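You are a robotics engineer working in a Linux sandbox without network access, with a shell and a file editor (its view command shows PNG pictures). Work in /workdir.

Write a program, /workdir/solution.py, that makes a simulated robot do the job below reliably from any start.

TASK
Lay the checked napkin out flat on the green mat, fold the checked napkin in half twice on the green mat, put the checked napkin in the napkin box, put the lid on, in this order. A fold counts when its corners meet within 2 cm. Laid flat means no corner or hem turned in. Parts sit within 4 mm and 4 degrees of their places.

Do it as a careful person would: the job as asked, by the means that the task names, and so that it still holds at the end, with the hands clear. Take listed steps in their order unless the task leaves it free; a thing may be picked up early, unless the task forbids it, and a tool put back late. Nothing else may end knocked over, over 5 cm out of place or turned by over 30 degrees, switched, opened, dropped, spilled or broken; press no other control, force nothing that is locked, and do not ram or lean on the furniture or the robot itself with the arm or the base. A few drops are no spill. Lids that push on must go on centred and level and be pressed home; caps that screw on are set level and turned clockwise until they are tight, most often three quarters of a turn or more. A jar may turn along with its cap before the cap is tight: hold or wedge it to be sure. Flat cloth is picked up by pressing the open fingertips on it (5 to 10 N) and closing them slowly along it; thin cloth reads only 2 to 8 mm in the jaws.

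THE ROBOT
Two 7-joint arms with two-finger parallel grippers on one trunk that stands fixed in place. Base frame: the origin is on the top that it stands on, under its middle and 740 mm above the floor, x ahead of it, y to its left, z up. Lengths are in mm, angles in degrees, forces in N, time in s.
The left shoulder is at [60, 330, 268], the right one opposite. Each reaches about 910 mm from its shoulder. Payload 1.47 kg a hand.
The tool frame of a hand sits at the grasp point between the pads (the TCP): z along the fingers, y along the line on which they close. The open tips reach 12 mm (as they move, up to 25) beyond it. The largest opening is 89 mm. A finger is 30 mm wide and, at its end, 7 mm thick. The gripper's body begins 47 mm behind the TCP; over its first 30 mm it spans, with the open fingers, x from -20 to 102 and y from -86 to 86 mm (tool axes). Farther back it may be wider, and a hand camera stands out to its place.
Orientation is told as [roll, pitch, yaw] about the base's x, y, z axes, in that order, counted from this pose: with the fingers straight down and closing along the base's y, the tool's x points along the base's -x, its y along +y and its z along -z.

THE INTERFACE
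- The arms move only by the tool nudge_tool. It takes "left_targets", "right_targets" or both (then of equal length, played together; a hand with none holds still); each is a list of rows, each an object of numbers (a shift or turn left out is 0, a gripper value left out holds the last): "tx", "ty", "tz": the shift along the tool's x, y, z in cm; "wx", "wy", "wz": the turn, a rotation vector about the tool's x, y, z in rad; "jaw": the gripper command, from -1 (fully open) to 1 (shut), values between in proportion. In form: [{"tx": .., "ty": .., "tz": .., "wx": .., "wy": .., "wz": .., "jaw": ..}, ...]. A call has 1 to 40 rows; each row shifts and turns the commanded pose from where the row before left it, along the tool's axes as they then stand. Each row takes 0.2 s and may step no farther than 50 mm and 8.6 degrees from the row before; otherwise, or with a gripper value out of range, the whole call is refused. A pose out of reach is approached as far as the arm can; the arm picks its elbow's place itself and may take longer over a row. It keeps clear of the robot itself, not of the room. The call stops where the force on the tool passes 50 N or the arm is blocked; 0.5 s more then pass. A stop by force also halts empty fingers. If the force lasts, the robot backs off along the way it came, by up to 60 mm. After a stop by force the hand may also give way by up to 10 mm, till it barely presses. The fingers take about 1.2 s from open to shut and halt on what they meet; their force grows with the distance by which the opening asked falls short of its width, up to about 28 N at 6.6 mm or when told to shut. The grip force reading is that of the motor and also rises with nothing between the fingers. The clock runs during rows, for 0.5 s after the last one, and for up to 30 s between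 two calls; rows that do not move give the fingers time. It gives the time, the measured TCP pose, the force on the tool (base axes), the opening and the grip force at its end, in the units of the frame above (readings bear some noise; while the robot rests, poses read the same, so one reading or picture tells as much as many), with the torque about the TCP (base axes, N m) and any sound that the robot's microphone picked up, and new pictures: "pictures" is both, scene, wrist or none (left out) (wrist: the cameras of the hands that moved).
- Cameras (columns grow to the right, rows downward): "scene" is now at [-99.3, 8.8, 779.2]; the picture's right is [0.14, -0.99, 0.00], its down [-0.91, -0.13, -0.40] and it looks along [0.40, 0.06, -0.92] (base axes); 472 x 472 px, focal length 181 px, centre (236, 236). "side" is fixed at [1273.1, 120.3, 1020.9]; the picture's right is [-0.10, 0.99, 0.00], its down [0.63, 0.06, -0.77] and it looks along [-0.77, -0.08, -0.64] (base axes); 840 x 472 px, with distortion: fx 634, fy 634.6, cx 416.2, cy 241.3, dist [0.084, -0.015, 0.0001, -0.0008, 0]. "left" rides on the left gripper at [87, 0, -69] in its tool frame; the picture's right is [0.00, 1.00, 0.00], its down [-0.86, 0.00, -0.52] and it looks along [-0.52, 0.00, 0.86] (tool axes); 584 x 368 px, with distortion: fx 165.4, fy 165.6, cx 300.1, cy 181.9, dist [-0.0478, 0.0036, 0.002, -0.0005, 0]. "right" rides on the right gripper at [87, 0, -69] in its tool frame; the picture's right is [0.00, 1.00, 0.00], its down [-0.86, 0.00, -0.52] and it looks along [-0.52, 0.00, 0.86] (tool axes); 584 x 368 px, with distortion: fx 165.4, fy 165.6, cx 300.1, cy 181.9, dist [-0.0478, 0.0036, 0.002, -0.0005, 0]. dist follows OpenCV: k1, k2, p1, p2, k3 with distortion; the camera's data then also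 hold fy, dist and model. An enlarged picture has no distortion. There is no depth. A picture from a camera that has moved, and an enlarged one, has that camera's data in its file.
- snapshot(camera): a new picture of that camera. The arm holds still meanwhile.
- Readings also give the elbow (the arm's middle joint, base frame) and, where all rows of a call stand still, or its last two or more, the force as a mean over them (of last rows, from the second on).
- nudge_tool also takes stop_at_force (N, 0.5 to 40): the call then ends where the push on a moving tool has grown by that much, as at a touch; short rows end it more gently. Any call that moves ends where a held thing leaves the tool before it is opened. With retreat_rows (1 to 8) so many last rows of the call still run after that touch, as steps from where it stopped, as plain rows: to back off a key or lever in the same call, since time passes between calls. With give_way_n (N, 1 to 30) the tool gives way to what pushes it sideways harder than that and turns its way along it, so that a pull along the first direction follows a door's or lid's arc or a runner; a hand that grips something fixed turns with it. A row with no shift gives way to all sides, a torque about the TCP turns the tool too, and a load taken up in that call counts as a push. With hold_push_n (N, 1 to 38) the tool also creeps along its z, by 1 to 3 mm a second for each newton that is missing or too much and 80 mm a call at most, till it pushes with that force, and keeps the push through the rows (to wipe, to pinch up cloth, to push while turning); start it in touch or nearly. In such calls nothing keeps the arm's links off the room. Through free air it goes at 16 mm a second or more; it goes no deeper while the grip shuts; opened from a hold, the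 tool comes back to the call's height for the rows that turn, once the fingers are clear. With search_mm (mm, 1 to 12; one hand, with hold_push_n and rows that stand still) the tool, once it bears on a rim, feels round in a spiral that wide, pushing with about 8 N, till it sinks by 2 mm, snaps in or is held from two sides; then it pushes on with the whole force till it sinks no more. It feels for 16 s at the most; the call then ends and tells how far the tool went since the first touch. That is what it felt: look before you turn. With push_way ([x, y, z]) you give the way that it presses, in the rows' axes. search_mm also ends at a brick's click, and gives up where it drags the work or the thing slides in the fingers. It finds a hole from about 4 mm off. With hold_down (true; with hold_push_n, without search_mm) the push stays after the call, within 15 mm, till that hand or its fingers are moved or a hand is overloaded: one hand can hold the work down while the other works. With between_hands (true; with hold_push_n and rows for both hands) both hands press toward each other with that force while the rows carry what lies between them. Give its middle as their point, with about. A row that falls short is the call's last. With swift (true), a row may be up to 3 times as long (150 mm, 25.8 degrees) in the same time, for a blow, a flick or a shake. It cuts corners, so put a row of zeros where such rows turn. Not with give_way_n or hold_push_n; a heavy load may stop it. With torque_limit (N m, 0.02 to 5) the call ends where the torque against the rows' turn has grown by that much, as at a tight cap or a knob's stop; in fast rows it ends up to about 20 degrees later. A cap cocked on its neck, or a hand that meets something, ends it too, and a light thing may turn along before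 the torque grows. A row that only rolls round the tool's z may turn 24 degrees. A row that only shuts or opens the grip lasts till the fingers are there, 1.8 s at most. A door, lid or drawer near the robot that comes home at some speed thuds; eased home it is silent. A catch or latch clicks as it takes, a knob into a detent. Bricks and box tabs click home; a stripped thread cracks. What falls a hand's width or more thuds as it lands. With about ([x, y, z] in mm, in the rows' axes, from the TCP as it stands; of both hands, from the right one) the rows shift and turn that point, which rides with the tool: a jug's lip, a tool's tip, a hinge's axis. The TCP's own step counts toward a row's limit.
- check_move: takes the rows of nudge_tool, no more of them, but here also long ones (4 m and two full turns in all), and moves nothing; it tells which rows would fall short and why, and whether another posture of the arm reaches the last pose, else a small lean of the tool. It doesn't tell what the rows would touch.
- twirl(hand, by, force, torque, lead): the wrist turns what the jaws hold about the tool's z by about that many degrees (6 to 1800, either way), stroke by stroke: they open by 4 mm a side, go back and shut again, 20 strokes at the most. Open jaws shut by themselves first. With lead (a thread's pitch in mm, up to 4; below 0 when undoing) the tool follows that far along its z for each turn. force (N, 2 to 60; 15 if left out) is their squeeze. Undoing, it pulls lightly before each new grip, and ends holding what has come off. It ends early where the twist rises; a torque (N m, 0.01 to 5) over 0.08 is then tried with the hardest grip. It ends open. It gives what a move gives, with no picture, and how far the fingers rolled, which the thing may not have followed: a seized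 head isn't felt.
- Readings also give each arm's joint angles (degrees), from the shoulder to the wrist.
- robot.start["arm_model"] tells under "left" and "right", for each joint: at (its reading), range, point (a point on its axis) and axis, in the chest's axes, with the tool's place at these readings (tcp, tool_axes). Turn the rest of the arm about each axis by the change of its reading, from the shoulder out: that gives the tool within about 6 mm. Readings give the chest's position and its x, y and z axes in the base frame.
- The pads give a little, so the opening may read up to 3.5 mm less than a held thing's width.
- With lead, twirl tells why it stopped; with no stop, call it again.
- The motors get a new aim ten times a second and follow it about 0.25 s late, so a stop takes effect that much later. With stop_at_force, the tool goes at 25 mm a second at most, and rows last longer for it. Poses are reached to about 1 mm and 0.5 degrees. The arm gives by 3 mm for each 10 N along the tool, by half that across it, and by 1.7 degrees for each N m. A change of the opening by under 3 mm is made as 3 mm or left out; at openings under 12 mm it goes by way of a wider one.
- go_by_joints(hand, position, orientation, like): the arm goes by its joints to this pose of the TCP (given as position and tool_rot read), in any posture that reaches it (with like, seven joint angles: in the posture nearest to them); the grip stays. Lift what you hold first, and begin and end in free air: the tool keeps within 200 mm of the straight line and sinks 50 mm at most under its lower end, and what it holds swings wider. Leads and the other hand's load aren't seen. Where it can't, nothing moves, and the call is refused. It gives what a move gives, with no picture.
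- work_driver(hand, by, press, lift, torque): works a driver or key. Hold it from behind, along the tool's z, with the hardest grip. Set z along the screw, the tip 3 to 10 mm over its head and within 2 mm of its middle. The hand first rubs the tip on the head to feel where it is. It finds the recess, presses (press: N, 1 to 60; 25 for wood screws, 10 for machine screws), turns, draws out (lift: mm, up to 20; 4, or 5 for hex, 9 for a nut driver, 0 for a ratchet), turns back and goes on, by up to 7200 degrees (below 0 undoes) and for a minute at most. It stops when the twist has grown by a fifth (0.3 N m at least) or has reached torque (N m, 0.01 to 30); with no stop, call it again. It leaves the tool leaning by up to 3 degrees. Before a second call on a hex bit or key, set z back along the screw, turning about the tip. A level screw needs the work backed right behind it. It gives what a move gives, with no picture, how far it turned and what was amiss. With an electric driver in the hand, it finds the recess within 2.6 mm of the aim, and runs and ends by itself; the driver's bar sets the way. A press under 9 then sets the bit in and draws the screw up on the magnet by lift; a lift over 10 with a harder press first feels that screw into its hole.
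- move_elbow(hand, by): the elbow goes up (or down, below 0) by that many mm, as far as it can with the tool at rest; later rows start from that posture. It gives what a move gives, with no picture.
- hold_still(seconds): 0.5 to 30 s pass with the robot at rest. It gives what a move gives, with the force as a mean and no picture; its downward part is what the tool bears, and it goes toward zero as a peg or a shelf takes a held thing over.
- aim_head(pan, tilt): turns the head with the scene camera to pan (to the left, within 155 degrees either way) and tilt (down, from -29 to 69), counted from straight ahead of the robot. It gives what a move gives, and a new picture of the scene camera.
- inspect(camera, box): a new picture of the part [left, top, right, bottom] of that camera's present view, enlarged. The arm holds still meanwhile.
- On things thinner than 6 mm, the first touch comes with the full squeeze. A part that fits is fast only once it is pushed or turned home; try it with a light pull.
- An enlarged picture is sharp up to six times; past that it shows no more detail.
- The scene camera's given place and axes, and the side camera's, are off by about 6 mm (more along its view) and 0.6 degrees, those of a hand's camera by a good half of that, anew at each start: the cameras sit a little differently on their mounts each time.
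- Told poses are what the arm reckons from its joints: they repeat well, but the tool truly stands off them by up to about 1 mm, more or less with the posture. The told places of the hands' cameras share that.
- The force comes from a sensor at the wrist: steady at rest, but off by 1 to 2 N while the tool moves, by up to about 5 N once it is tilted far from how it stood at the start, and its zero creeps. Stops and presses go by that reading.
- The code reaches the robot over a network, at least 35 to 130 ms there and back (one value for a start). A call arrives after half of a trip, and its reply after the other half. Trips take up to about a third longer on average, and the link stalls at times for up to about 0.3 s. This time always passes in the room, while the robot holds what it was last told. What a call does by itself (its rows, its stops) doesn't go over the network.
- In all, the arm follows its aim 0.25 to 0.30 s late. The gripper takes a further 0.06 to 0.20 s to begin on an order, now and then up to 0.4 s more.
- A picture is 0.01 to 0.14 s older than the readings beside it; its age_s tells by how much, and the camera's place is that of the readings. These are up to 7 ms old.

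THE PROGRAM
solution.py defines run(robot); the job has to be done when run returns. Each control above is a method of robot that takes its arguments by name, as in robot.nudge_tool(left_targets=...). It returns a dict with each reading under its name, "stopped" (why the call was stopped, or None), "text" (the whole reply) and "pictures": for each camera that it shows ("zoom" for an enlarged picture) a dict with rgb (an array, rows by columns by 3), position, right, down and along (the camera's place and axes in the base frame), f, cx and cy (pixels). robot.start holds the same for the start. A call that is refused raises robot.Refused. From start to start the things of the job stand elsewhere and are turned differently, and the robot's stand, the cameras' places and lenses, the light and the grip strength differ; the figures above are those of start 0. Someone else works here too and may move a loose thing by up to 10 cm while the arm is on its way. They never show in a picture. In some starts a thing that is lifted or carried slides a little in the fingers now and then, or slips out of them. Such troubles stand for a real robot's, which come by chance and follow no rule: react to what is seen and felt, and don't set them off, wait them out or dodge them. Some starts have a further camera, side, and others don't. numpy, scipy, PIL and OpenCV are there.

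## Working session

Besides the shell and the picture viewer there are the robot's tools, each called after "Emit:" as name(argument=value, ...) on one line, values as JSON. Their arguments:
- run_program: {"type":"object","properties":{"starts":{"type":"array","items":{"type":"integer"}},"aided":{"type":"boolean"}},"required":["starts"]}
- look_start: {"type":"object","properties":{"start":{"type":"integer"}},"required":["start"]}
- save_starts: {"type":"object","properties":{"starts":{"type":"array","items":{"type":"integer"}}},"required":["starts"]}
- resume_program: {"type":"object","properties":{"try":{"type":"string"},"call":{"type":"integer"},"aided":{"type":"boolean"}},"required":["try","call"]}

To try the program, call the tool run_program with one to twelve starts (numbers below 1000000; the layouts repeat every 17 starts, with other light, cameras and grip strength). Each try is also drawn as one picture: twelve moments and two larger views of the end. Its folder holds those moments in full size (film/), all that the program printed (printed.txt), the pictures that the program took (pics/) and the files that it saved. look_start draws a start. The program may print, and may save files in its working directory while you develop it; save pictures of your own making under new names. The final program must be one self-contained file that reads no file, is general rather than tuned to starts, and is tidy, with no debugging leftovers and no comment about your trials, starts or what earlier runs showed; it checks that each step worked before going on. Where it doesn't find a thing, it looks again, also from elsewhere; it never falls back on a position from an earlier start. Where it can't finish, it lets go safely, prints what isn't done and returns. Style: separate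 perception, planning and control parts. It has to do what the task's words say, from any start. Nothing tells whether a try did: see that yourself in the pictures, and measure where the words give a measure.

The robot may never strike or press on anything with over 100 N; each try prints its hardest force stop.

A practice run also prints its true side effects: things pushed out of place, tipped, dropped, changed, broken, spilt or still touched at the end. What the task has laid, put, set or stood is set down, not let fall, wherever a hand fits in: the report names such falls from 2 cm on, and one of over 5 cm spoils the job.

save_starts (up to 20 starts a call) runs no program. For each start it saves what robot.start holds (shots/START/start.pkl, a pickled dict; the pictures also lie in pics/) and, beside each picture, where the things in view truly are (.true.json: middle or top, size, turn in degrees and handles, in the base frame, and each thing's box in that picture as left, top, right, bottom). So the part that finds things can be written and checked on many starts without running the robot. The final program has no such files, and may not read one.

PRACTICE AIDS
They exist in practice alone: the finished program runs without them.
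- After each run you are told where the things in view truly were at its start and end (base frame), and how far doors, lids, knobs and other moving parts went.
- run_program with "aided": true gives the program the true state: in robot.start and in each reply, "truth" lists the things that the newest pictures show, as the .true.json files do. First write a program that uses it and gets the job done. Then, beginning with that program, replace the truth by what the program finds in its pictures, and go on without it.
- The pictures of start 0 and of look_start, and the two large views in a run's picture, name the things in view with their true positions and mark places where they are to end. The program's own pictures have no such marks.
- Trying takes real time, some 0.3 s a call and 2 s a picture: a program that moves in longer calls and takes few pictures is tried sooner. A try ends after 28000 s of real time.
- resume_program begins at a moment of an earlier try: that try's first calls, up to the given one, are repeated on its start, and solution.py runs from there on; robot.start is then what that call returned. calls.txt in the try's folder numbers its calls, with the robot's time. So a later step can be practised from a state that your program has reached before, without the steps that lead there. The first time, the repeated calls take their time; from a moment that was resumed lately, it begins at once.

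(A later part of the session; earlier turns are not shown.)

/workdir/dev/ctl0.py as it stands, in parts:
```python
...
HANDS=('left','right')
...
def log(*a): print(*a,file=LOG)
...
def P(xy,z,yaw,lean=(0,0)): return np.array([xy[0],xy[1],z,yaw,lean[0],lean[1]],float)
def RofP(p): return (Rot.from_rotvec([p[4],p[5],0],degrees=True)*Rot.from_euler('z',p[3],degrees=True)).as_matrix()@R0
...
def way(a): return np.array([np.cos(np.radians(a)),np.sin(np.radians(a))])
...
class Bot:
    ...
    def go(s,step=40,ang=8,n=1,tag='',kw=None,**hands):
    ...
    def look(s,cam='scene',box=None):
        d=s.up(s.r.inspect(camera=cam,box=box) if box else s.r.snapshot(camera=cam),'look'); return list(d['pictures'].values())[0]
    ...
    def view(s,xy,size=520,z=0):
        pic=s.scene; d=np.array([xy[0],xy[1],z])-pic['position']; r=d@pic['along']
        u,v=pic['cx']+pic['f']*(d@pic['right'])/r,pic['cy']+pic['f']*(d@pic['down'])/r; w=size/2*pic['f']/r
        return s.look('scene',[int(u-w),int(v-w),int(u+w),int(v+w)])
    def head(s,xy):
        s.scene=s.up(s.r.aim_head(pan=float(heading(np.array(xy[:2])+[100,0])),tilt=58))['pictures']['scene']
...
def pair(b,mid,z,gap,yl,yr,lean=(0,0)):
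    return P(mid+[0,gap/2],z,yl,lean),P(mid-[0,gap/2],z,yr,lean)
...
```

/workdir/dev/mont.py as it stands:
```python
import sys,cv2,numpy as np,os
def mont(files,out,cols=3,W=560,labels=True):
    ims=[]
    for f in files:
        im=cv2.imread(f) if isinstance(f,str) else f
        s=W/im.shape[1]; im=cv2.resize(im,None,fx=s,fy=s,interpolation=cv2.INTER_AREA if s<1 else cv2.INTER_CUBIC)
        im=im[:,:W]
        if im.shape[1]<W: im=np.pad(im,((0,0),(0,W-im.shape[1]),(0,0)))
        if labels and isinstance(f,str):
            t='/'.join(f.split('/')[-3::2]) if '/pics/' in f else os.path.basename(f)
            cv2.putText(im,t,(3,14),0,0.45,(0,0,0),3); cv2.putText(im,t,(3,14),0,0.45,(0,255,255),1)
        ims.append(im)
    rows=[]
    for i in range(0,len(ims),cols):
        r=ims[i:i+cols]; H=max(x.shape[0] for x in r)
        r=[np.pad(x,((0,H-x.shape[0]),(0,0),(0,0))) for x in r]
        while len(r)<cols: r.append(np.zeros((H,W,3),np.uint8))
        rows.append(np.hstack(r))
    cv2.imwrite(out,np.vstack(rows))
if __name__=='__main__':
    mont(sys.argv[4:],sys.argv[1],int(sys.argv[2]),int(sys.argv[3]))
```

```bash
cd /workdir; D=$(ls -d runs/008*); grep -E '!|corners|SURV|close|wipe' $D/log.txt | sed 's/\[[ 0-9.-]*\] F/F/g' | cut -c1-190; python3 dev/mont.py v/m.png 4 400 $(ls $D/pics/*zoom.png | tail -n +1)
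```

```text
   corners [[511.0, 139.0, 13.0], [213.0, 151.0, 4.0], [205.0, -151.0, 1.0], [505.0, -133.0, 1.0]] 0.91 top 22.0 sides [298.4 302.1 300.5 272.3]
   corners [[511.0, 139.0, 13.0], [213.0, 151.0, 4.0], [205.0, -151.0, 1.0], [505.0, -133.0, 1.0]] 0.91 top 22.0 sides [298.4 302.1 300.5 272.3]
[9 34s c131.3] wipe l:F[0.6, -1.7, 2.5] o0.0 g22.8 j18,31 r:F[0.3, 2.6, 2.7] o0.0 g22.7 j14,30
   corners [[519.0, 146.0, 8.0], [217.0, 146.0, 4.0], [206.0, -158.0, 1.0], [512.0, -131.0, 1.0]] 0.94 top 16.0 sides [302.  304.2 307.2 277.2]
SURVEY iron
   corners [[519.0, 146.0, 8.0], [217.0, 146.0, 4.0], [206.0, -158.0, 1.0], [512.0, -131.0, 1.0]] 0.94 top 16.0 sides [302.  304.2 307.2 277.2]
[18 72s c146.2] close l:F[-0.1, -0.4, 4.8] o1.2 g27.7 j55,115 r:F[-0.4, -1.2, 7.8] o0.0 g22.8 j44,122
   corners [[520.0, 144.0, 8.0], [223.0, 143.0, 5.0], [204.0, -157.0, 0.0], [510.0, -131.0, 1.0]] 0.94 top 11.0 sides [297.  300.6 307.1 275.3]
   corners [[533.0, 144.0, 4.0], [508.0, 145.0, 7.0], [253.0, -19.0, 1.0], [501.0, -132.0, 1.0]] 0.59 top 25.0 sides [ 25.2 303.2 272.5 277.9]
   corners [[535.0, 143.0, 5.0], [512.0, 145.0, 6.0], [254.0, -18.0, 1.0], [502.0, -132.0, 1.0]] 0.59 top 24.0 sides [ 23.1 305.2 272.9 277. ]
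   corners [[535.0, 144.0, 2.0], [518.0, 143.0, 1.0], [254.0, -18.0, 1.0], [501.0, -132.0, 1.0]] 0.59 top 24.0 sides [ 17.1 309.2 272.  278.1]
   corners [[536.0, 143.0, 2.0], [519.0, 143.0, 1.0], [254.0, -18.0, 1.0], [501.0, -132.0, 1.0]] 0.6 top 24.0 sides [ 17.  310.1 272.  277.2]
   corners [[535.0, 142.0, 7.0], [518.0, 142.0, 10.0], [254.0, -18.0, 1.0], [500.0, -132.0, 1.0]] 0.59 top 24.0 sides [ 17.3 308.8 271.1 276.3]
SURVEY fold
   corners [[535.0, 142.0, 7.0], [518.0, 142.0, 10.0], [254.0, -18.0, 1.0], [500.0, -132.0, 1.0]] 0.59 top 24.0 sides [ 17.3 308.8 271.1 276.3]
```

View /workdir/v/m.png

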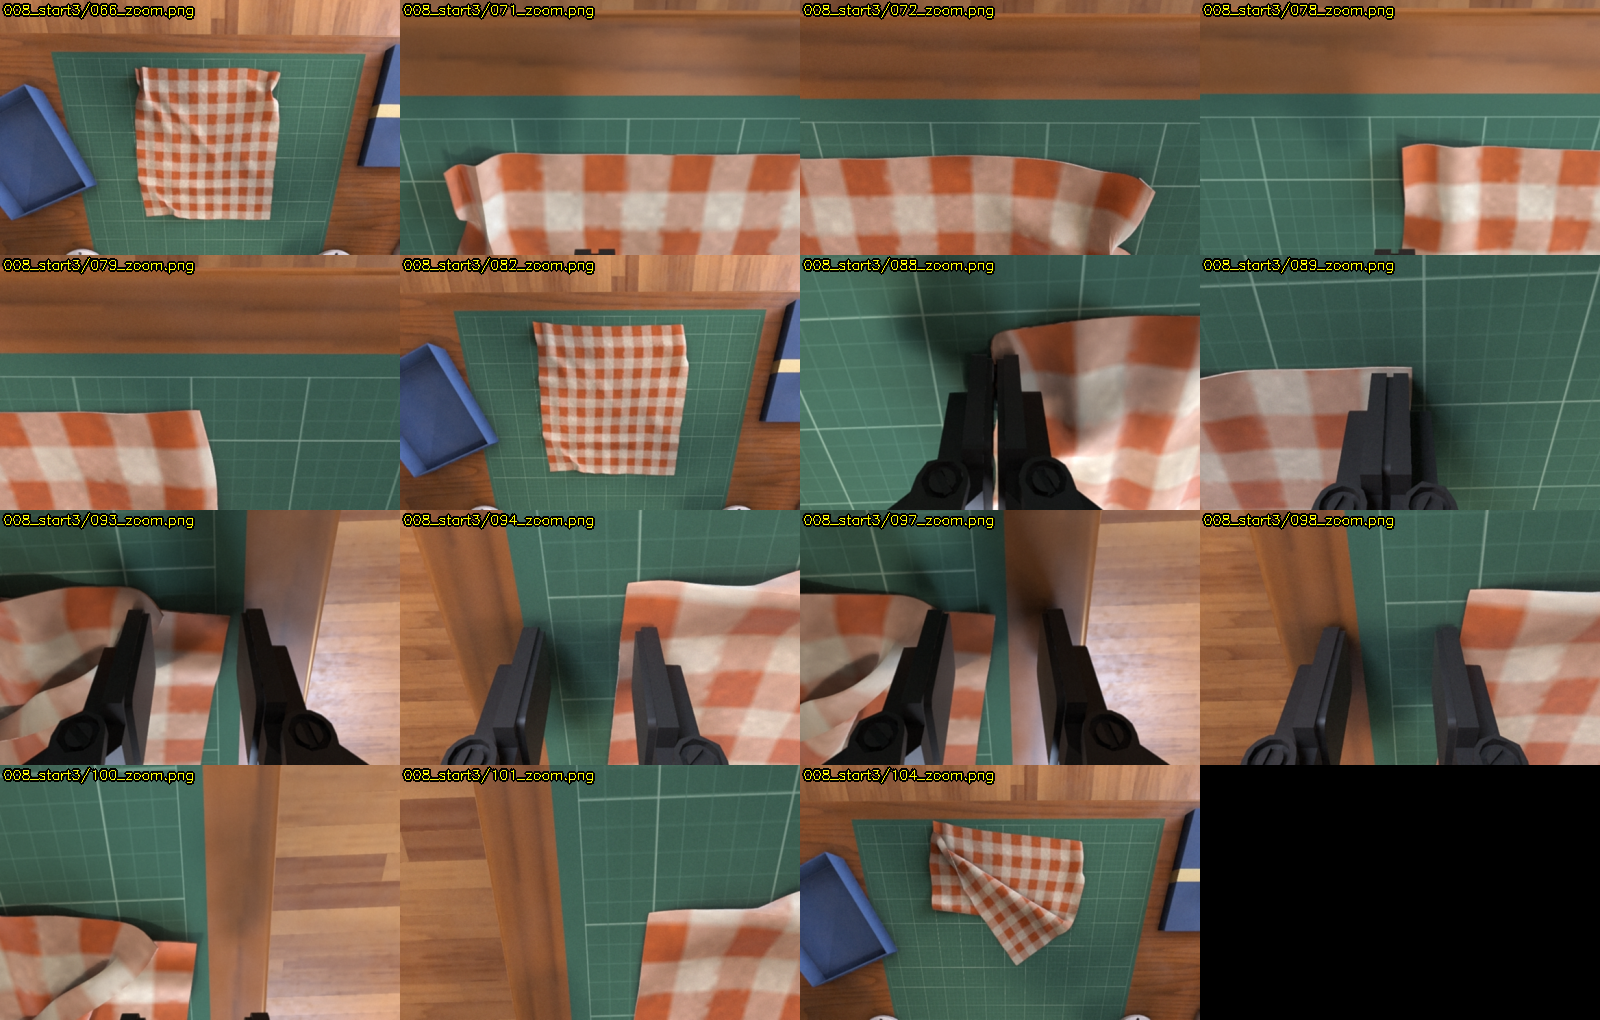

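```bash
cd /workdir; cat >> dev/ctl0.py <<'EOF'
def check(b,L):
    args={}
    for k,h in enumerate(HANDS):
        rows=[]; p=b.aim[h]
        for w in L:
            q=w[k]; R=RofP(p); t=R.T@(q-p)[:3]/10; r=Rot.from_matrix(R.T@RofP(q)).as_rotvec()
            rows.append({k:float(v) for k,v in zip(('tx','ty','tz','wx','wy','wz'),[*t,*r])}); p=q
        args[h+'_targets']=rows
    return b.r.check_move(**args)
EOF
cp dev/ctl0.py solution.py
cat >> solution.py <<'EOF'
def run(robot):
    b=Bot(robot)
    b.go(left=(P([330,200],250,-90),0),right=(P([330,-200],250,-270),0))
    d=check(b,[pair(b,np.array([330,0.]),150,g,-90,-270) for g in (200,180,160,150,140,130,120,110,100)]); log({k:v for k,v in d.items() if k!='text'}.keys(),d['text'])
    for lean in (5,10,15,20):
        d=check(b,[(P([330,g/2],150,-90,(-lean,0)),P([330,-g/2],150,-270,(lean,0))) for g in (200,180,160,150,140,130,120,110,100)]); log(lean,d['text'])
    b.go(left=P([330,100],150,-90),right=P([330,-100],150,-270))
    b.go(left=P([330,60],150,-90),right=P([330,-60],150,-270),step=5)
    b.head([330,0]); b.view([330,0],500,250); b.look('side')
    b.go(left=P([330,200],250,-180),right=P([330,-200],250,-180))
    for (xn,y0,y1,phi) in [(190,140,-140,0),(190,200,-80,0),(250,140,-140,0),(265,75,-205,0),(200,140,-140,20),(250,20,-260,0)]:
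        for near in (0,1):
            sg=1 if near==0 else -1
            c=np.array([xn+138,(y0+y1)/2]); a=way(-phi*sg); n=np.array([-a[1],a[0]]); L=[]
            for s,z in ((sg,200),(sg,25),(0,160),(-sg,25)):
                pn,pf=c-a*138+n*140*s,c+a*138+n*140*s
                L.append((P(pn,z,-180-phi*sg),P(pf,z,-180-phi*sg)) if near==0 else (P(pf,z,-180-phi*sg),P(pn,z,-180-phi*sg)))
            log(xn,y0,y1,phi,'near',HANDS[near],check(b,L)['text'][:400])
EOF
```

```text
(no output)
```

Emit:
run_program(starts=[7])

```text
start 7: the program ran to its end; ended at 17 s after 24 calls; force stops 0; side effects: none; picture: runs/009_start7/film.png
truly, at the start (base frame, mm): checked napkin middle [375.0, -5.0, 21.0], its own corners [[469.0, -28.0, 4.0], [386.0, 41.0, 1.0], [404.0, 44.0, 28.0], [352.0, -124.0, 5.0]], 22% lying open; green mat top [415.0, 0.0, 0.0], turned 90.0 degrees; napkin box top [516.0, 263.0, 4.0], turned -10.0 degrees; napkin box middle [516.0, 263.0, 20.0], turned -10.0 degrees; bow lid middle [467.0, -303.0, 22.0], turned 89.0 degrees
truly, at the end (base frame, mm): checked napkin middle [375.0, -5.0, 21.0], its own corners [[469.0, -28.0, 4.0], [386.0, 41.0, 1.0], [404.0, 44.0, 28.0], [352.0, -124.0, 5.0]], 22% lying open; green mat top [415.0, 0.0, 0.0], turned 90.0 degrees; napkin box top [516.0, 263.0, 4.0], turned -10.0 degrees; napkin box middle [516.0, 263.0, 20.0], turned -10.0 degrees; bow lid middle [467.0, -303.0, 22.0], turned 89.0 degrees; teal t-shirt middle [269.0, -573.0, 36.0], its own corners (two of the hem, then the upper outer ends) [[265.0, -494.0, 5.0], [273.0, -566.0, 5.0], [171.0, -622.0, 5.0], [346.0, -518.0, 5.0]], the middle of its top edge [246.0, -657.0, 9.0], 20% lying open; washing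 tub middle [260.0, -570.0, 35.0], turned 180.0 degrees
```

```bash
cd /workdir; D=$(ls -d runs/009*); cut -c1-420 $D/log.txt; python3 dev/mont.py v/m.png 2 600 $(ls $D/pics/*zoom.png; ls $D/pics/*side.png | tail -1)
```

```text
[1 10s c7.5]  l:[330.6 200.1 250.9 -89.7  -0.1  -0. ] F[-0.1, 0.2, 0.1] o0.0 g20.8 j30,96 r:[ 330.2 -200.1  251.3 -270.     0.2   -0.1] F[0.1, 0.0, 0.0] o0.0 g19.1 j7,111
dict_keys(['stopped', 'every row is in reach', 'pictures']) every row is in reach
5 every row is in reach
10 every row is in reach
15 every row is in reach
20 every row is in reach
[2 14s c9.4]  l:[330.6  99.3 150.9 -89.6  -0.    0.1] F[0.0, 0.4, -0.1] o0.0 g20.3 j52,111 r:[ 329.1  -99.6  151.4 -269.8   -0.1    0.2] F[-0.5, 0.2, 0.5] o0.0 g18.5 j20,124
[3 18s c11.6]  l:[331.7  59.9 151.6 -89.6  -0.1  -0. ] F[-0.1, 0.3, -0.2] o0.0 g19.5 j58,118 r:[ 330.   -59.2  150.7 -269.8   -0.     0.1] F[-0.2, 0.3, 0.2] o0.0 g18.1 j24,130
[4 20s c12.8]  l:[331.5  60.1 151.5 -89.6  -0.1  -0. ] F[-0.2, 0.3, -0.2] o0.0 g20.0 j58,118 r:[ 330.2  -59.4  150.9 -269.8    0.     0. ] F[-0.1, 0.3, 0.1] o0.0 g18.5 j24,130
[5 21s c12.8] look l:[331.5  60.1 151.5 -89.6  -0.1  -0. ] F[-0.2, 0.3, -0.2] o0.0 g20.0 j58,118 r:[ 330.2  -59.4  150.9 -269.8    0.     0. ] F[-0.1, 0.3, 0.1] o0.0 g18.5 j24,130
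[6 23s c12.8] look l:[331.5  60.1 151.5 -89.6  -0.1  -0. ] F[-0.2, 0.3, -0.2] o0.0 g20.0 j58,118 r:[ 330.2  -59.4  150.9 -269.8    0.     0. ] F[-0.1, 0.3, 0.1] o0.0 g18.5 j24,130
[7 27s c16.1]  l:[ 331.   200.4  251.2 -179.9   -0.2    0.2] F[0.1, -0.1, 0.2] o0.0 g19.9 j17,15 r:[ 330.2 -200.2  251.  -180.     0.1    0.2] F[0.0, 0.2, 0.3] o0.0 g17.8 j-5,28
190 140 -140 0 near left every row is in reach
190 140 -140 0 near right every row is in reach
190 200 -80 0 near left every row is in reach
190 200 -80 0 near right every row is in reach
250 140 -140 0 near left every row is in reach
250 140 -140 0 near right every row is in reach
265 75 -205 0 near left every row is in reach
265 75 -205 0 near right left hand would fall short: row 1, 2 (row 1: the arm is stretched; short by 22.0 mm and 0.0 degrees; another posture of the arm reaches the last pose)
200 140 -140 20 near left every row is in reach
200 140 -140 20 near right every row is in reach
250 20 -260 0 near left every row is in reach
250 20 -260 0 near right left hand would fall short: row 1, 2 (row 1: the arm is stretched; short by 57.0 mm and 0.0 degrees; another posture of the arm reaches the last pose)
```

View /workdir/v/m.png

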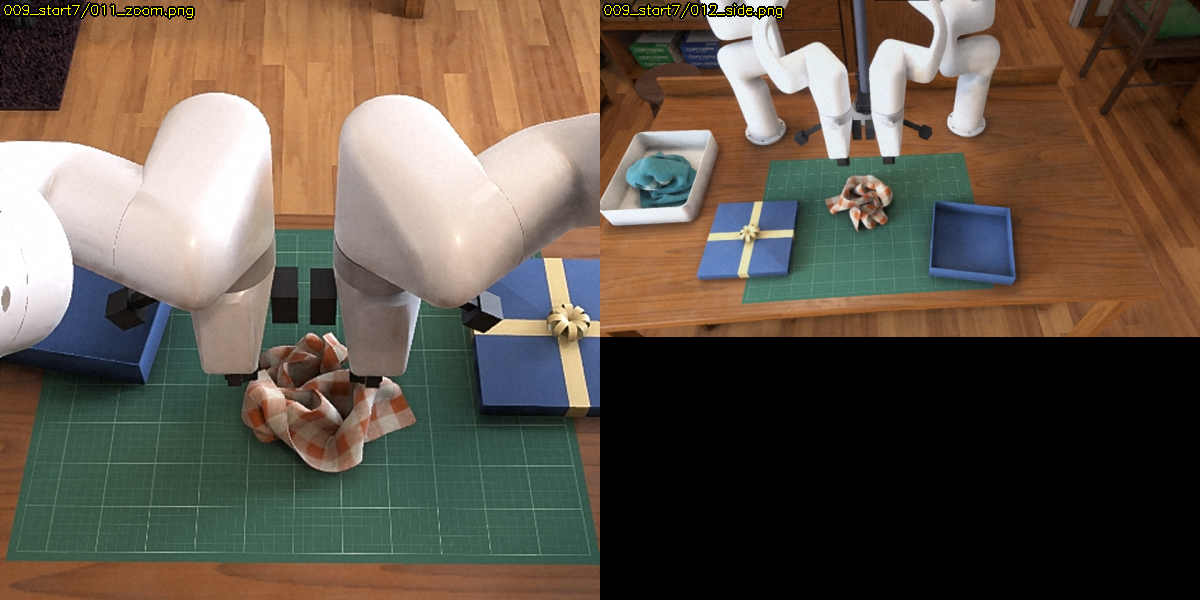

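```bash
cd /workdir && ls && ls runs | tail -50 && cat dev/ctl0.py
```

```text
dev
pics
runs
shots
solution.py
start0
v
002_start7
003_start3
003_start6
003_start7
003_start9
004_start0
004_start12
004_start14
004_start15
004_start3
004_start6
004_start7
004_start9
005_start0
005_start14
005_start15
005_start3
005_start4
005_start7
006_start3
007_start3
008_start3
009_start7
import time, pickle, json
import numpy as np, cv2
from scipy.spatial.transform import Rotation as Rot
HANDS=('left','right')
SHOULDER={'left':np.array([60.,330,268]),'right':np.array([60.,-330,268])}
R0=np.diag([-1.,1.,-1.])
LOG=open('log.txt','a',buffering=1)
def log(*a): print(*a,file=LOG)
np.set_printoptions(precision=1,suppress=True,linewidth=200)
def P(xy,z,yaw,lean=(0,0)): return np.array([xy[0],xy[1],z,yaw,lean[0],lean[1]],float)
def RofP(p): return (Rot.from_rotvec([p[4],p[5],0],degrees=True)*Rot.from_euler('z',p[3],degrees=True)).as_matrix()@R0
def jawv(mm): return float(np.clip(1-2*mm/89.,-1,1))
def heading(v): return np.degrees(np.arctan2(v[1],v[0]))
def way(a): return np.array([np.cos(np.radians(a)),np.sin(np.radians(a))])
def unit(v): v=np.asarray(v,float); return v/np.linalg.norm(v)
def tipz(o): return np.interp(o,[0,20,40,50,60,75,89],[24.3,24.9,24.2,23,21.1,17.4,12.3])
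def azim(h,xy): return heading(np.asarray(xy[:2])-SHOULDER[h][:2])
class Bot:
    def __init__(s,robot):
        s.r=robot; s.st=dict(robot.start); s.t0=time.time(); s.n=0
        s.aim={h:s.meas(h) for h in HANDS}
    def meas(s,h):
        R=Rot.from_euler('xyz',s.st[h+'_tool_rot'],degrees=True)
        z=R.apply([0,0,1]); ax=np.cross([0,0,1],z); n=np.linalg.norm(ax)
        lean=ax/max(n,1e-9)*np.degrees(np.arctan2(n,z[2]))
        yaw=(Rot.from_rotvec(lean,degrees=True).inv()*R).as_rotvec(degrees=True)[2]
        p=s.st[h+'_position']; j=s.st[h+'_joint angles'][6]
        exp=azim(h,p)-180+(j if h=='left' else -j)
        yaw+=360*round((exp-yaw)/360)
        return P(p,p[2],yaw,lean)
    def up(s,d,tag=''):
        s.st.update({k:v for k,v in d.items() if k!='pictures'}); s.n+=1
        log(f"[{s.n} {time.time()-s.t0:.0f}s c{s.st['clock']}] {tag}", *[f"{h[0]}:{s.meas(h)} F{s.st[h+'_force']} o{s.st[h+'_opening']} g{s.st[h+'_gripper_force']} j{s.st[h+'_joint angles'][2]:.0f},{s.st[h+'_joint angles'][6]:.0f}" for h in HANDS])
        for l in d['text'].split('\n'):
            if not l.startswith(('left_','right_','clock','chest','head ')) and 'times; it has' not in l and 'joints allow' not in l and l!='taken' and 'stops so far' not in l: log('    !',l)
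        return d
    def yawfor(s,h,xy,yaw,period=180,prefer=None):
        mid=azim(h,xy)-180; pref=s.aim[h][3] if prefer is None else prefer
        c=[yaw+period*k for k in range(-12,12) if abs(yaw+period*k-mid)<=150] or [yaw+period*round((mid-yaw)/period)]
        return min(c,key=lambda a:abs(a-pref))
    def go(s,step=40,ang=8,n=1,tag='',kw=None,**hands):
        hands={h:(v if isinstance(v,list) else [v]) for h,v in hands.items()}
        K=len(next(iter(hands.values()))); cur={h:s.aim[h] for h in hands}; poses={h:[] for h in hands}
        for k in range(K):
            m=n; tg={}
            for h in hands:
                w=hands[h][k]; q,j=w if isinstance(w,tuple) else (w,None)
                q=cur[h] if q is None else q; tg[h]=(q,j); d=q-cur[h]
                m=max(m,int(np.ceil(np.linalg.norm(d[:3])/step)),int(np.ceil(np.linalg.norm(d[3:])/ang)))
            for h in hands:
                q,j=tg[h]
                poses[h]+=[(cur[h]+(q-cur[h])*i/m,j) for i in range(1,m+1)]; cur[h]=q
        N=len(next(iter(poses.values())))
        for a in range(0,N,40):
            args={}
            for h in hands:
                rows=[]; p=s.aim[h]
                for q,j in poses[h][a:a+40]:
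                    R=RofP(p); t=R.T@(q-p)[:3]/10; w=Rot.from_matrix(R.T@RofP(q)).as_rotvec()
                    row={k:float(v) for k,v in zip(('tx','ty','tz','wx','wy','wz'),[*t,*w])}
                    if j is not None: row['jaw']=jawv(j)
                    rows.append(row); p=q
                args[h+'_targets']=rows; s.aim[h]=p
            d=s.up(s.r.nudge_tool(**args,**(kw or {})),tag)
            for h in hands:
                e=s.meas(h)-s.aim[h]
                if d['stopped'] or 'hold_push_n' in (kw or {}) or np.linalg.norm(e[:3])>5 or np.linalg.norm(e[3:])>2:
                    log('    resync',h,e); s.aim[h]=s.meas(h); s.aim[h][2]-=0.3*max(0,s.st[h+'_force'][2])
            if d['stopped']: break
        return d
    def at(s,h,z=None,dz=0,dxy=(0,0),yaw=None):
        p=s.aim[h].copy(); p[:2]+=dxy; p[2]=(p[2] if z is None else z)+dz
        if yaw is not None: p[3]=yaw
        return p
    def look(s,cam='scene',box=None):
        d=s.up(s.r.inspect(camera=cam,box=box) if box else s.r.snapshot(camera=cam),'look'); return list(d['pictures'].values())[0]
    def thing(s,name): return [t for t in s.st['truth'] if t['name']==name and ('centre' in t or name=='green mat')][0]
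    def corners(s):
        t=s.thing('checked napkin'); C=np.array(t['own_corners'])
        log('   corners',t['own_corners'],t['lies_open'],'top',t['top_z'],'sides',np.linalg.norm(C-np.roll(C,-1,0),axis=1)); return C
    def view(s,xy,size=520,z=0):
        pic=s.scene; d=np.array([xy[0],xy[1],z])-pic['position']; r=d@pic['along']
        u,v=pic['cx']+pic['f']*(d@pic['right'])/r,pic['cy']+pic['f']*(d@pic['down'])/r; w=size/2*pic['f']/r
        return s.look('scene',[int(u-w),int(v-w),int(u+w),int(v+w)])
    def head(s,xy):
        s.scene=s.up(s.r.aim_head(pan=float(heading(np.array(xy[:2])+[100,0])),tilt=58))['pictures']['scene']
    def pinch(s,o=40,f=5,**hands):
        # hands: name=(xy,yaw)
        s.go(**{h:(P(xy,max(90,s.aim[h][2]),y),o) for h,(xy,y) in hands.items()})
        s.go(**{h:[P(xy,45,y),P(xy,tipz(o)+3,y)] for h,(xy,y) in hands.items()})
        s.go(**{h:[None]*2 for h in hands},kw=dict(hold_push_n=f),tag='press')
        s.go(**{h:[(None,j) for j in list(np.arange(o-10,0,-10))+[0]] for h in hands},kw=dict(hold_push_n=f),tag='close')
        s.go(**{h:(s.at(h,dz=2),0) for h in hands},kw=dict(pictures='wrist'))
    def parklid(s):
        m=np.array(s.mat); lid=s.lid; c=lid['centre']
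        y=s.yawfor('right',c,lid['yaw'],90,prefer=-180)
        s.go(right=(P(c,250,y),70),left=P([250,430],250,-150))
        s.go(right=[P(c,100,y),P(c,tipz(45)+25,y)])
        s.go(right=(None,0),kw=dict(pictures='wrist'))
        t=m[:2]+[125,-440]; y2=90*round(y/90)
        s.go(right=[P(c,80,y),P(t,80,y2),P(t,tipz(45)+26,y2)],step=25,kw=dict(pictures='wrist'))
        s.go(right=(None,70)); s.go(right=P(t,250,y2),kw=dict(pictures='wrist'))
def boot(robot):
    b=Bot(robot); b.look(); b.mat=b.thing('green mat')['top']; b.lid=b.thing('bow lid'); b.box=b.thing('napkin box'); return b
def project(p,Q):
    d=np.asarray(Q,float)-np.array(p['position'])
    z=d@np.array(p['along']); z=np.where(z>1,z,np.nan)
    return np.stack([p['f']*(d@np.array(p['right']))/z+p['cx'],p['f']*(d@np.array(p['down']))/z+p['cy']],-1)
def topview(p,c,hx=240,hy=330,z=0):
    X,Y=np.meshgrid(c[0]+hx-np.arange(2*hx),c[1]+hy-np.arange(2*hy),indexing='ij')
    uv=np.nan_to_num(project(p,np.stack([X,Y,np.full_like(X,z)],-1)),nan=-9).astype(np.float32)-0.5
    return cv2.remap(p['rgb'],uv[...,0],uv[...,1],cv2.INTER_CUBIC)
def outline(b,im,c,hx=240,hy=330):
    f=im.astype(np.float32); m=((f[...,0]-f[...,1])/(f.sum(2)+20)>-0.02)&(f[...,0]>f[...,2]*0.95)&(f.sum(2)>20)
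    X,Y=np.meshgrid(c[0]+hx-np.arange(2*hx),c[1]+hy-np.arange(2*hy),indexing='ij')
    m&=(abs(X-b.mat[0])<218)&(abs(Y-b.mat[1])<292)
    m=cv2.morphologyEx(m.astype(np.uint8),cv2.MORPH_OPEN,np.ones((3,3)))
    cs=max(cv2.findContours(m,cv2.RETR_EXTERNAL,cv2.CHAIN_APPROX_NONE)[0],key=cv2.contourArea)[:,0]
    return np.stack([c[0]+hx-cs[:,1],c[1]+hy-cs[:,0]],1)
def survey(b,name,first=None):
    W=b.W
    b.go(left=[b.at('left',z=max(150,b.aim['left'][2])),(P([330,400],280,-180),89)],right=[b.at('right',z=max(150,b.aim['right'][2])),(P(W+[-70,0],370,-180,(0,-12)),89)],step=50,ang=8.5)
    pic=b.look('right',[160,10,424,210]); im=topview(pic,W); cv2.imwrite(f'top_{name}.png',im[:,:,::-1]); log('SURVEY',name)
    return outline(b,im,W),b.corners()
def parkbox(b):
    c=np.array(b.box['centre'][:2]); yaw=b.box['yaw']; t=np.array([max(c[0],340),max(c[1],b.W[1]+390)])
    a=min([yaw+90*k for k in range(4)],key=lambda a:-way(a)@unit([1,0]))
    g=c+way(a)*99.5; y=b.yawfor('left',g,a+90,prefer=-200)
    b.go(left=[(P(g,200,y),24),P(g,70,y),P(g,38,y)]); b.go(left=(None,0))
    g2=g+t-c
    b.go(left=[P(g,46,y),P(g2,46,y),P(g2,38,y)],step=25,kw=dict(pictures='wrist')); b.go(left=(None,24)); b.go(left=P(g2,200,y))
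def stretch(b,most=50):
    d=unit(b.aim['left'][:2]-b.aim['right'][:2])
    b.go(left=b.at('left',dxy=d*most/2),right=b.at('right',dxy=-d*most/2),step=3,kw=dict(stop_at_force=2.0),tag='stretch')
    return np.linalg.norm(b.aim['left'][:2]-b.aim['right'][:2])
def pair(b,mid,z,gap,yl,yr,lean=(0,0)):
    return P(mid+[0,gap/2],z,yl,lean),P(mid-[0,gap/2],z,yr,lean)
def both(b,L,**k): return b.go(left=[l for l,r in L],right=[r for l,r in L],**k)
def reboot(robot):
    b=Bot(robot); b.look(); b.mat=b.thing('green mat')['top']; m=b.mat
    b.W=np.array([np.clip(400,m[0]-40,m[0]+40),np.clip(0,m[1]-70,m[1]+70)]); b.head(b.W); return b
def pinch2(b,o=30,f=5,seq=(0,),**hands):
    b.go(**{h:(P(xy,max(90,b.aim[h][2]),y),o) for h,(xy,y) in hands.items()})
    b.go(**{h:[P(xy,45,y),P(xy,tipz(o)+1.5,y)] for h,(xy,y) in hands.items()})
    b.go(**{h:[None]*2 for h in hands},kw=dict(hold_push_n=f,pictures='wrist'),tag='press')
    b.go(**{h:[(None,j) for j in seq] for h in hands},kw=dict(hold_push_n=f,pictures='wrist'),tag='close')
def ends(C,near=True):
    i=np.argsort(C[:,0]*(1 if near else -1)); a=C[i[:2]]; z=C[i[2:]]
    return a[np.argsort(-a[:,1])][:,:2],z[np.argsort(-z[:,1])][:,:2]
def side(b,h,xy,z=10):
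    pass
def close_view(b,h):
    return b.look(h,[210,150,390,270])
def peek(b,h,xy,w=70):
    pic=b.look(h); uv=project(pic,[xy[0],xy[1],5]); r=(np.array([xy[0],xy[1],5])-pic['position'])@pic['along']; k=max(w*165/r,20)
    return b.look(h,[int(uv[0]-k),int(uv[1]-k*0.6),int(uv[0]+k),int(uv[1]+k*0.6)])
def check(b,L):
    args={}
    for k,h in enumerate(HANDS):
        rows=[]; p=b.aim[h]
        for w in L:
            q=w[k]; R=RofP(p); t=R.T@(q-p)[:3]/10; r=Rot.from_matrix(R.T@RofP(q)).as_rotvec()
            rows.append({k:float(v) for k,v in zip(('tx','ty','tz','wx','wy','wz'),[*t,*r])}); p=q
        args[h+'_targets']=rows
    return b.r.check_move(**args)
```

```bash
cd /workdir && cat dev/cam.py dev/mont.py && ls shots/0 shots/0/pics && cat shots/0/pics/000_scene.true.json; nproc; free -g
```

```text
import numpy as np, cv2, json, pickle, glob
def load(png):
    p=json.load(open(png[:-4]+'.json')); p['rgb']=cv2.imread(png)[:,:,::-1].copy()
    return p
def project(p,P):
    d=np.asarray(P,float)-np.array(p['position'])
    x=d@np.array(p['right']); y=d@np.array(p['down']); z=d@np.array(p['along'])
    z=np.where(z>1,z,np.nan); x=x/z; y=y/z
    if 'dist' in p:
        k1,k2,p1,p2,k3=p['dist']; r=x*x+y*y; g=1+k1*r+k2*r*r+k3*r**3
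        x,y=x*g+2*p1*x*y+p2*(r+2*x*x),y*g+p1*(r+2*y*y)+2*p2*x*y
    return np.stack([p['f']*x+p['cx'],p.get('fy',p['f'])*y+p['cy']],-1)
def top(p,x0,x1,y0,y1,s,z=0):
    X,Y=np.meshgrid(np.arange(x1,x0,-s),np.arange(y1,y0,-s),indexing='ij')
    uv=np.nan_to_num(project(p,np.stack([X,Y,np.full_like(X,z)],-1)),nan=-9).astype(np.float32)-0.5
    return cv2.remap(p['rgb'],uv[...,0],uv[...,1],cv2.INTER_LINEAR)
import sys,cv2,numpy as np,os
def mont(files,out,cols=3,W=560,labels=True):
    ims=[]
    for f in files:
        im=cv2.imread(f) if isinstance(f,str) else f
        s=W/im.shape[1]; im=cv2.resize(im,None,fx=s,fy=s,interpolation=cv2.INTER_AREA if s<1 else cv2.INTER_CUBIC)
        im=im[:,:W]
        if im.shape[1]<W: im=np.pad(im,((0,0),(0,W-im.shape[1]),(0,0)))
        if labels and isinstance(f,str):
            t='/'.join(f.split('/')[-3::2]) if '/pics/' in f else os.path.basename(f)
            cv2.putText(im,t,(3,14),0,0.45,(0,0,0),3); cv2.putText(im,t,(3,14),0,0.45,(0,255,255),1)
        ims.append(im)
    rows=[]
    for i in range(0,len(ims),cols):
        r=ims[i:i+cols]; H=max(x.shape[0] for x in r)
        r=[np.pad(x,((0,H-x.shape[0]),(0,0),(0,0))) for x in r]
        while len(r)<cols: r.append(np.zeros((H,W,3),np.uint8))
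        rows.append(np.hstack(r))
    cv2.imwrite(out,np.vstack(rows))
if __name__=='__main__':
    mont(sys.argv[4:],sys.argv[1],int(sys.argv[2]),int(sys.argv[3]))
shots/0:
pics
start.pkl

shots/0/pics:
000_left.json
000_left.png
000_left.true.json
000_right.json
000_right.png
000_right.true.json
000_scene.json
000_scene.png
000_scene.true.json
000_side.json
000_side.png
000_side.true.json
{"time_s": 0.0, "things": [{"name": "checked napkin", "centre": [336.0, -126.0, 21.0], "corners": [[425.0, -151.0, 1.0], [326.0, -44.0, 24.0], [256.0, -96.0, 17.0], [293.0, -235.0, 36.0]], "top_z": 53.0, "own_corners": [[425.0, -151.0, 1.0], [345.0, -53.0, 2.0], [364.0, -71.0, 24.0], [273.0, -226.0, 24.0]], "lies_open": 0.2, "box": [259, 205, 301, 235]}, {"name": "green mat", "top": [265.0, -100.0, 0.0], "size": [600.0, 450.0], "yaw": 90.0}, {"name": "napkin box", "top": [253.0, 158.0, 4.0], "size": [196.0, 196.0], "yaw": -163.0}, {"name": "napkin box", "centre": [253.0, 158.0, 20.0], "size": [202.0, 202.0, 40.0], "yaw": -163.0, "tilt": 0, "foot_top_z": [0.0, 40.0], "box": [190, 205, 239, 253]}, {"name": "bow lid", "centre": [307.0, -322.0, 22.0], "size": [212.0, 212.0, 44.0], "yaw": -24.0, "tilt": 0, "foot_top_z": [0.0, 44.0], "box": [287, 204, 349, 260]}]}2
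               total        used        free      shared  buff/cache   available
Mem:               3           0           3           0           0           3
Swap:              0           0           0
```

```bash
cd /workdir && python3 dev/mont.py v/m.png 3 560 start0/pics/000_scene.png start0/pics/000_side.png start0/pics/000_right.png runs/005_start3/top_0.png runs/005_start3/top_1.png runs/005_start3/top_2.png runs/005_start3/top_3.png runs/005_start4/top_0.png runs/005_start14/top_2.png; ls runs/005_start3 runs/007_start3; cat solution.py | tail -40
```

```text
runs/005_start3:
calls.txt
film
film.png
log.txt
pics
printed.txt
solution.py
top_0.png
top_1.png
top_2.png
top_3.png

runs/007_start3:
calls.txt
film
film.png
log.txt
pics
printed.txt
solution.py
top_flat.png
top_fold.png
    b.go(**{h:[P(xy,45,y),P(xy,tipz(o)+1.5,y)] for h,(xy,y) in hands.items()})
    b.go(**{h:[None]*2 for h in hands},kw=dict(hold_push_n=f,pictures='wrist'),tag='press')
    b.go(**{h:[(None,j) for j in seq] for h in hands},kw=dict(hold_push_n=f,pictures='wrist'),tag='close')
def ends(C,near=True):
    i=np.argsort(C[:,0]*(1 if near else -1)); a=C[i[:2]]; z=C[i[2:]]
    return a[np.argsort(-a[:,1])][:,:2],z[np.argsort(-z[:,1])][:,:2]
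def side(b,h,xy,z=10):
    pass
def close_view(b,h):
    return b.look(h,[210,150,390,270])
def peek(b,h,xy,w=70):
    pic=b.look(h); uv=project(pic,[xy[0],xy[1],5]); r=(np.array([xy[0],xy[1],5])-pic['position'])@pic['along']; k=max(w*165/r,20)
    return b.look(h,[int(uv[0]-k),int(uv[1]-k*0.6),int(uv[0]+k),int(uv[1]+k*0.6)])
def check(b,L):
    args={}
    for k,h in enumerate(HANDS):
        rows=[]; p=b.aim[h]
        for w in L:
            q=w[k]; R=RofP(p); t=R.T@(q-p)[:3]/10; r=Rot.from_matrix(R.T@RofP(q)).as_rotvec()
            rows.append({k:float(v) for k,v in zip(('tx','ty','tz','wx','wy','wz'),[*t,*r])}); p=q
        args[h+'_targets']=rows
    return b.r.check_move(**args)
def run(robot):
    b=Bot(robot)
    b.go(left=(P([330,200],250,-90),0),right=(P([330,-200],250,-270),0))
    d=check(b,[pair(b,np.array([330,0.]),150,g,-90,-270) for g in (200,180,160,150,140,130,120,110,100)]); log({k:v for k,v in d.items() if k!='text'}.keys(),d['text'])
    for lean in (5,10,15,20):
        d=check(b,[(P([330,g/2],150,-90,(-lean,0)),P([330,-g/2],150,-270,(lean,0))) for g in (200,180,160,150,140,130,120,110,100)]); log(lean,d['text'])
    b.go(left=P([330,100],150,-90),right=P([330,-100],150,-270))
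    b.go(left=P([330,60],150,-90),right=P([330,-60],150,-270),step=5)
    b.head([330,0]); b.view([330,0],500,250); b.look('side')
    b.go(left=P([330,200],250,-180),right=P([330,-200],250,-180))
    for (xn,y0,y1,phi) in [(190,140,-140,0),(190,200,-80,0),(250,140,-140,0),(265,75,-205,0),(200,140,-140,20),(250,20,-260,0)]:
        for near in (0,1):
            sg=1 if near==0 else -1
            c=np.array([xn+138,(y0+y1)/2]); a=way(-phi*sg); n=np.array([-a[1],a[0]]); L=[]
            for s,z in ((sg,200),(sg,25),(0,160),(-sg,25)):
                pn,pf=c-a*138+n*140*s,c+a*138+n*140*s
                L.append((P(pn,z,-180-phi*sg),P(pf,z,-180-phi*sg)) if near==0 else (P(pf,z,-180-phi*sg),P(pn,z,-180-phi*sg)))
            log(xn,y0,y1,phi,'near',HANDS[near],check(b,L)['text'][:400])
```

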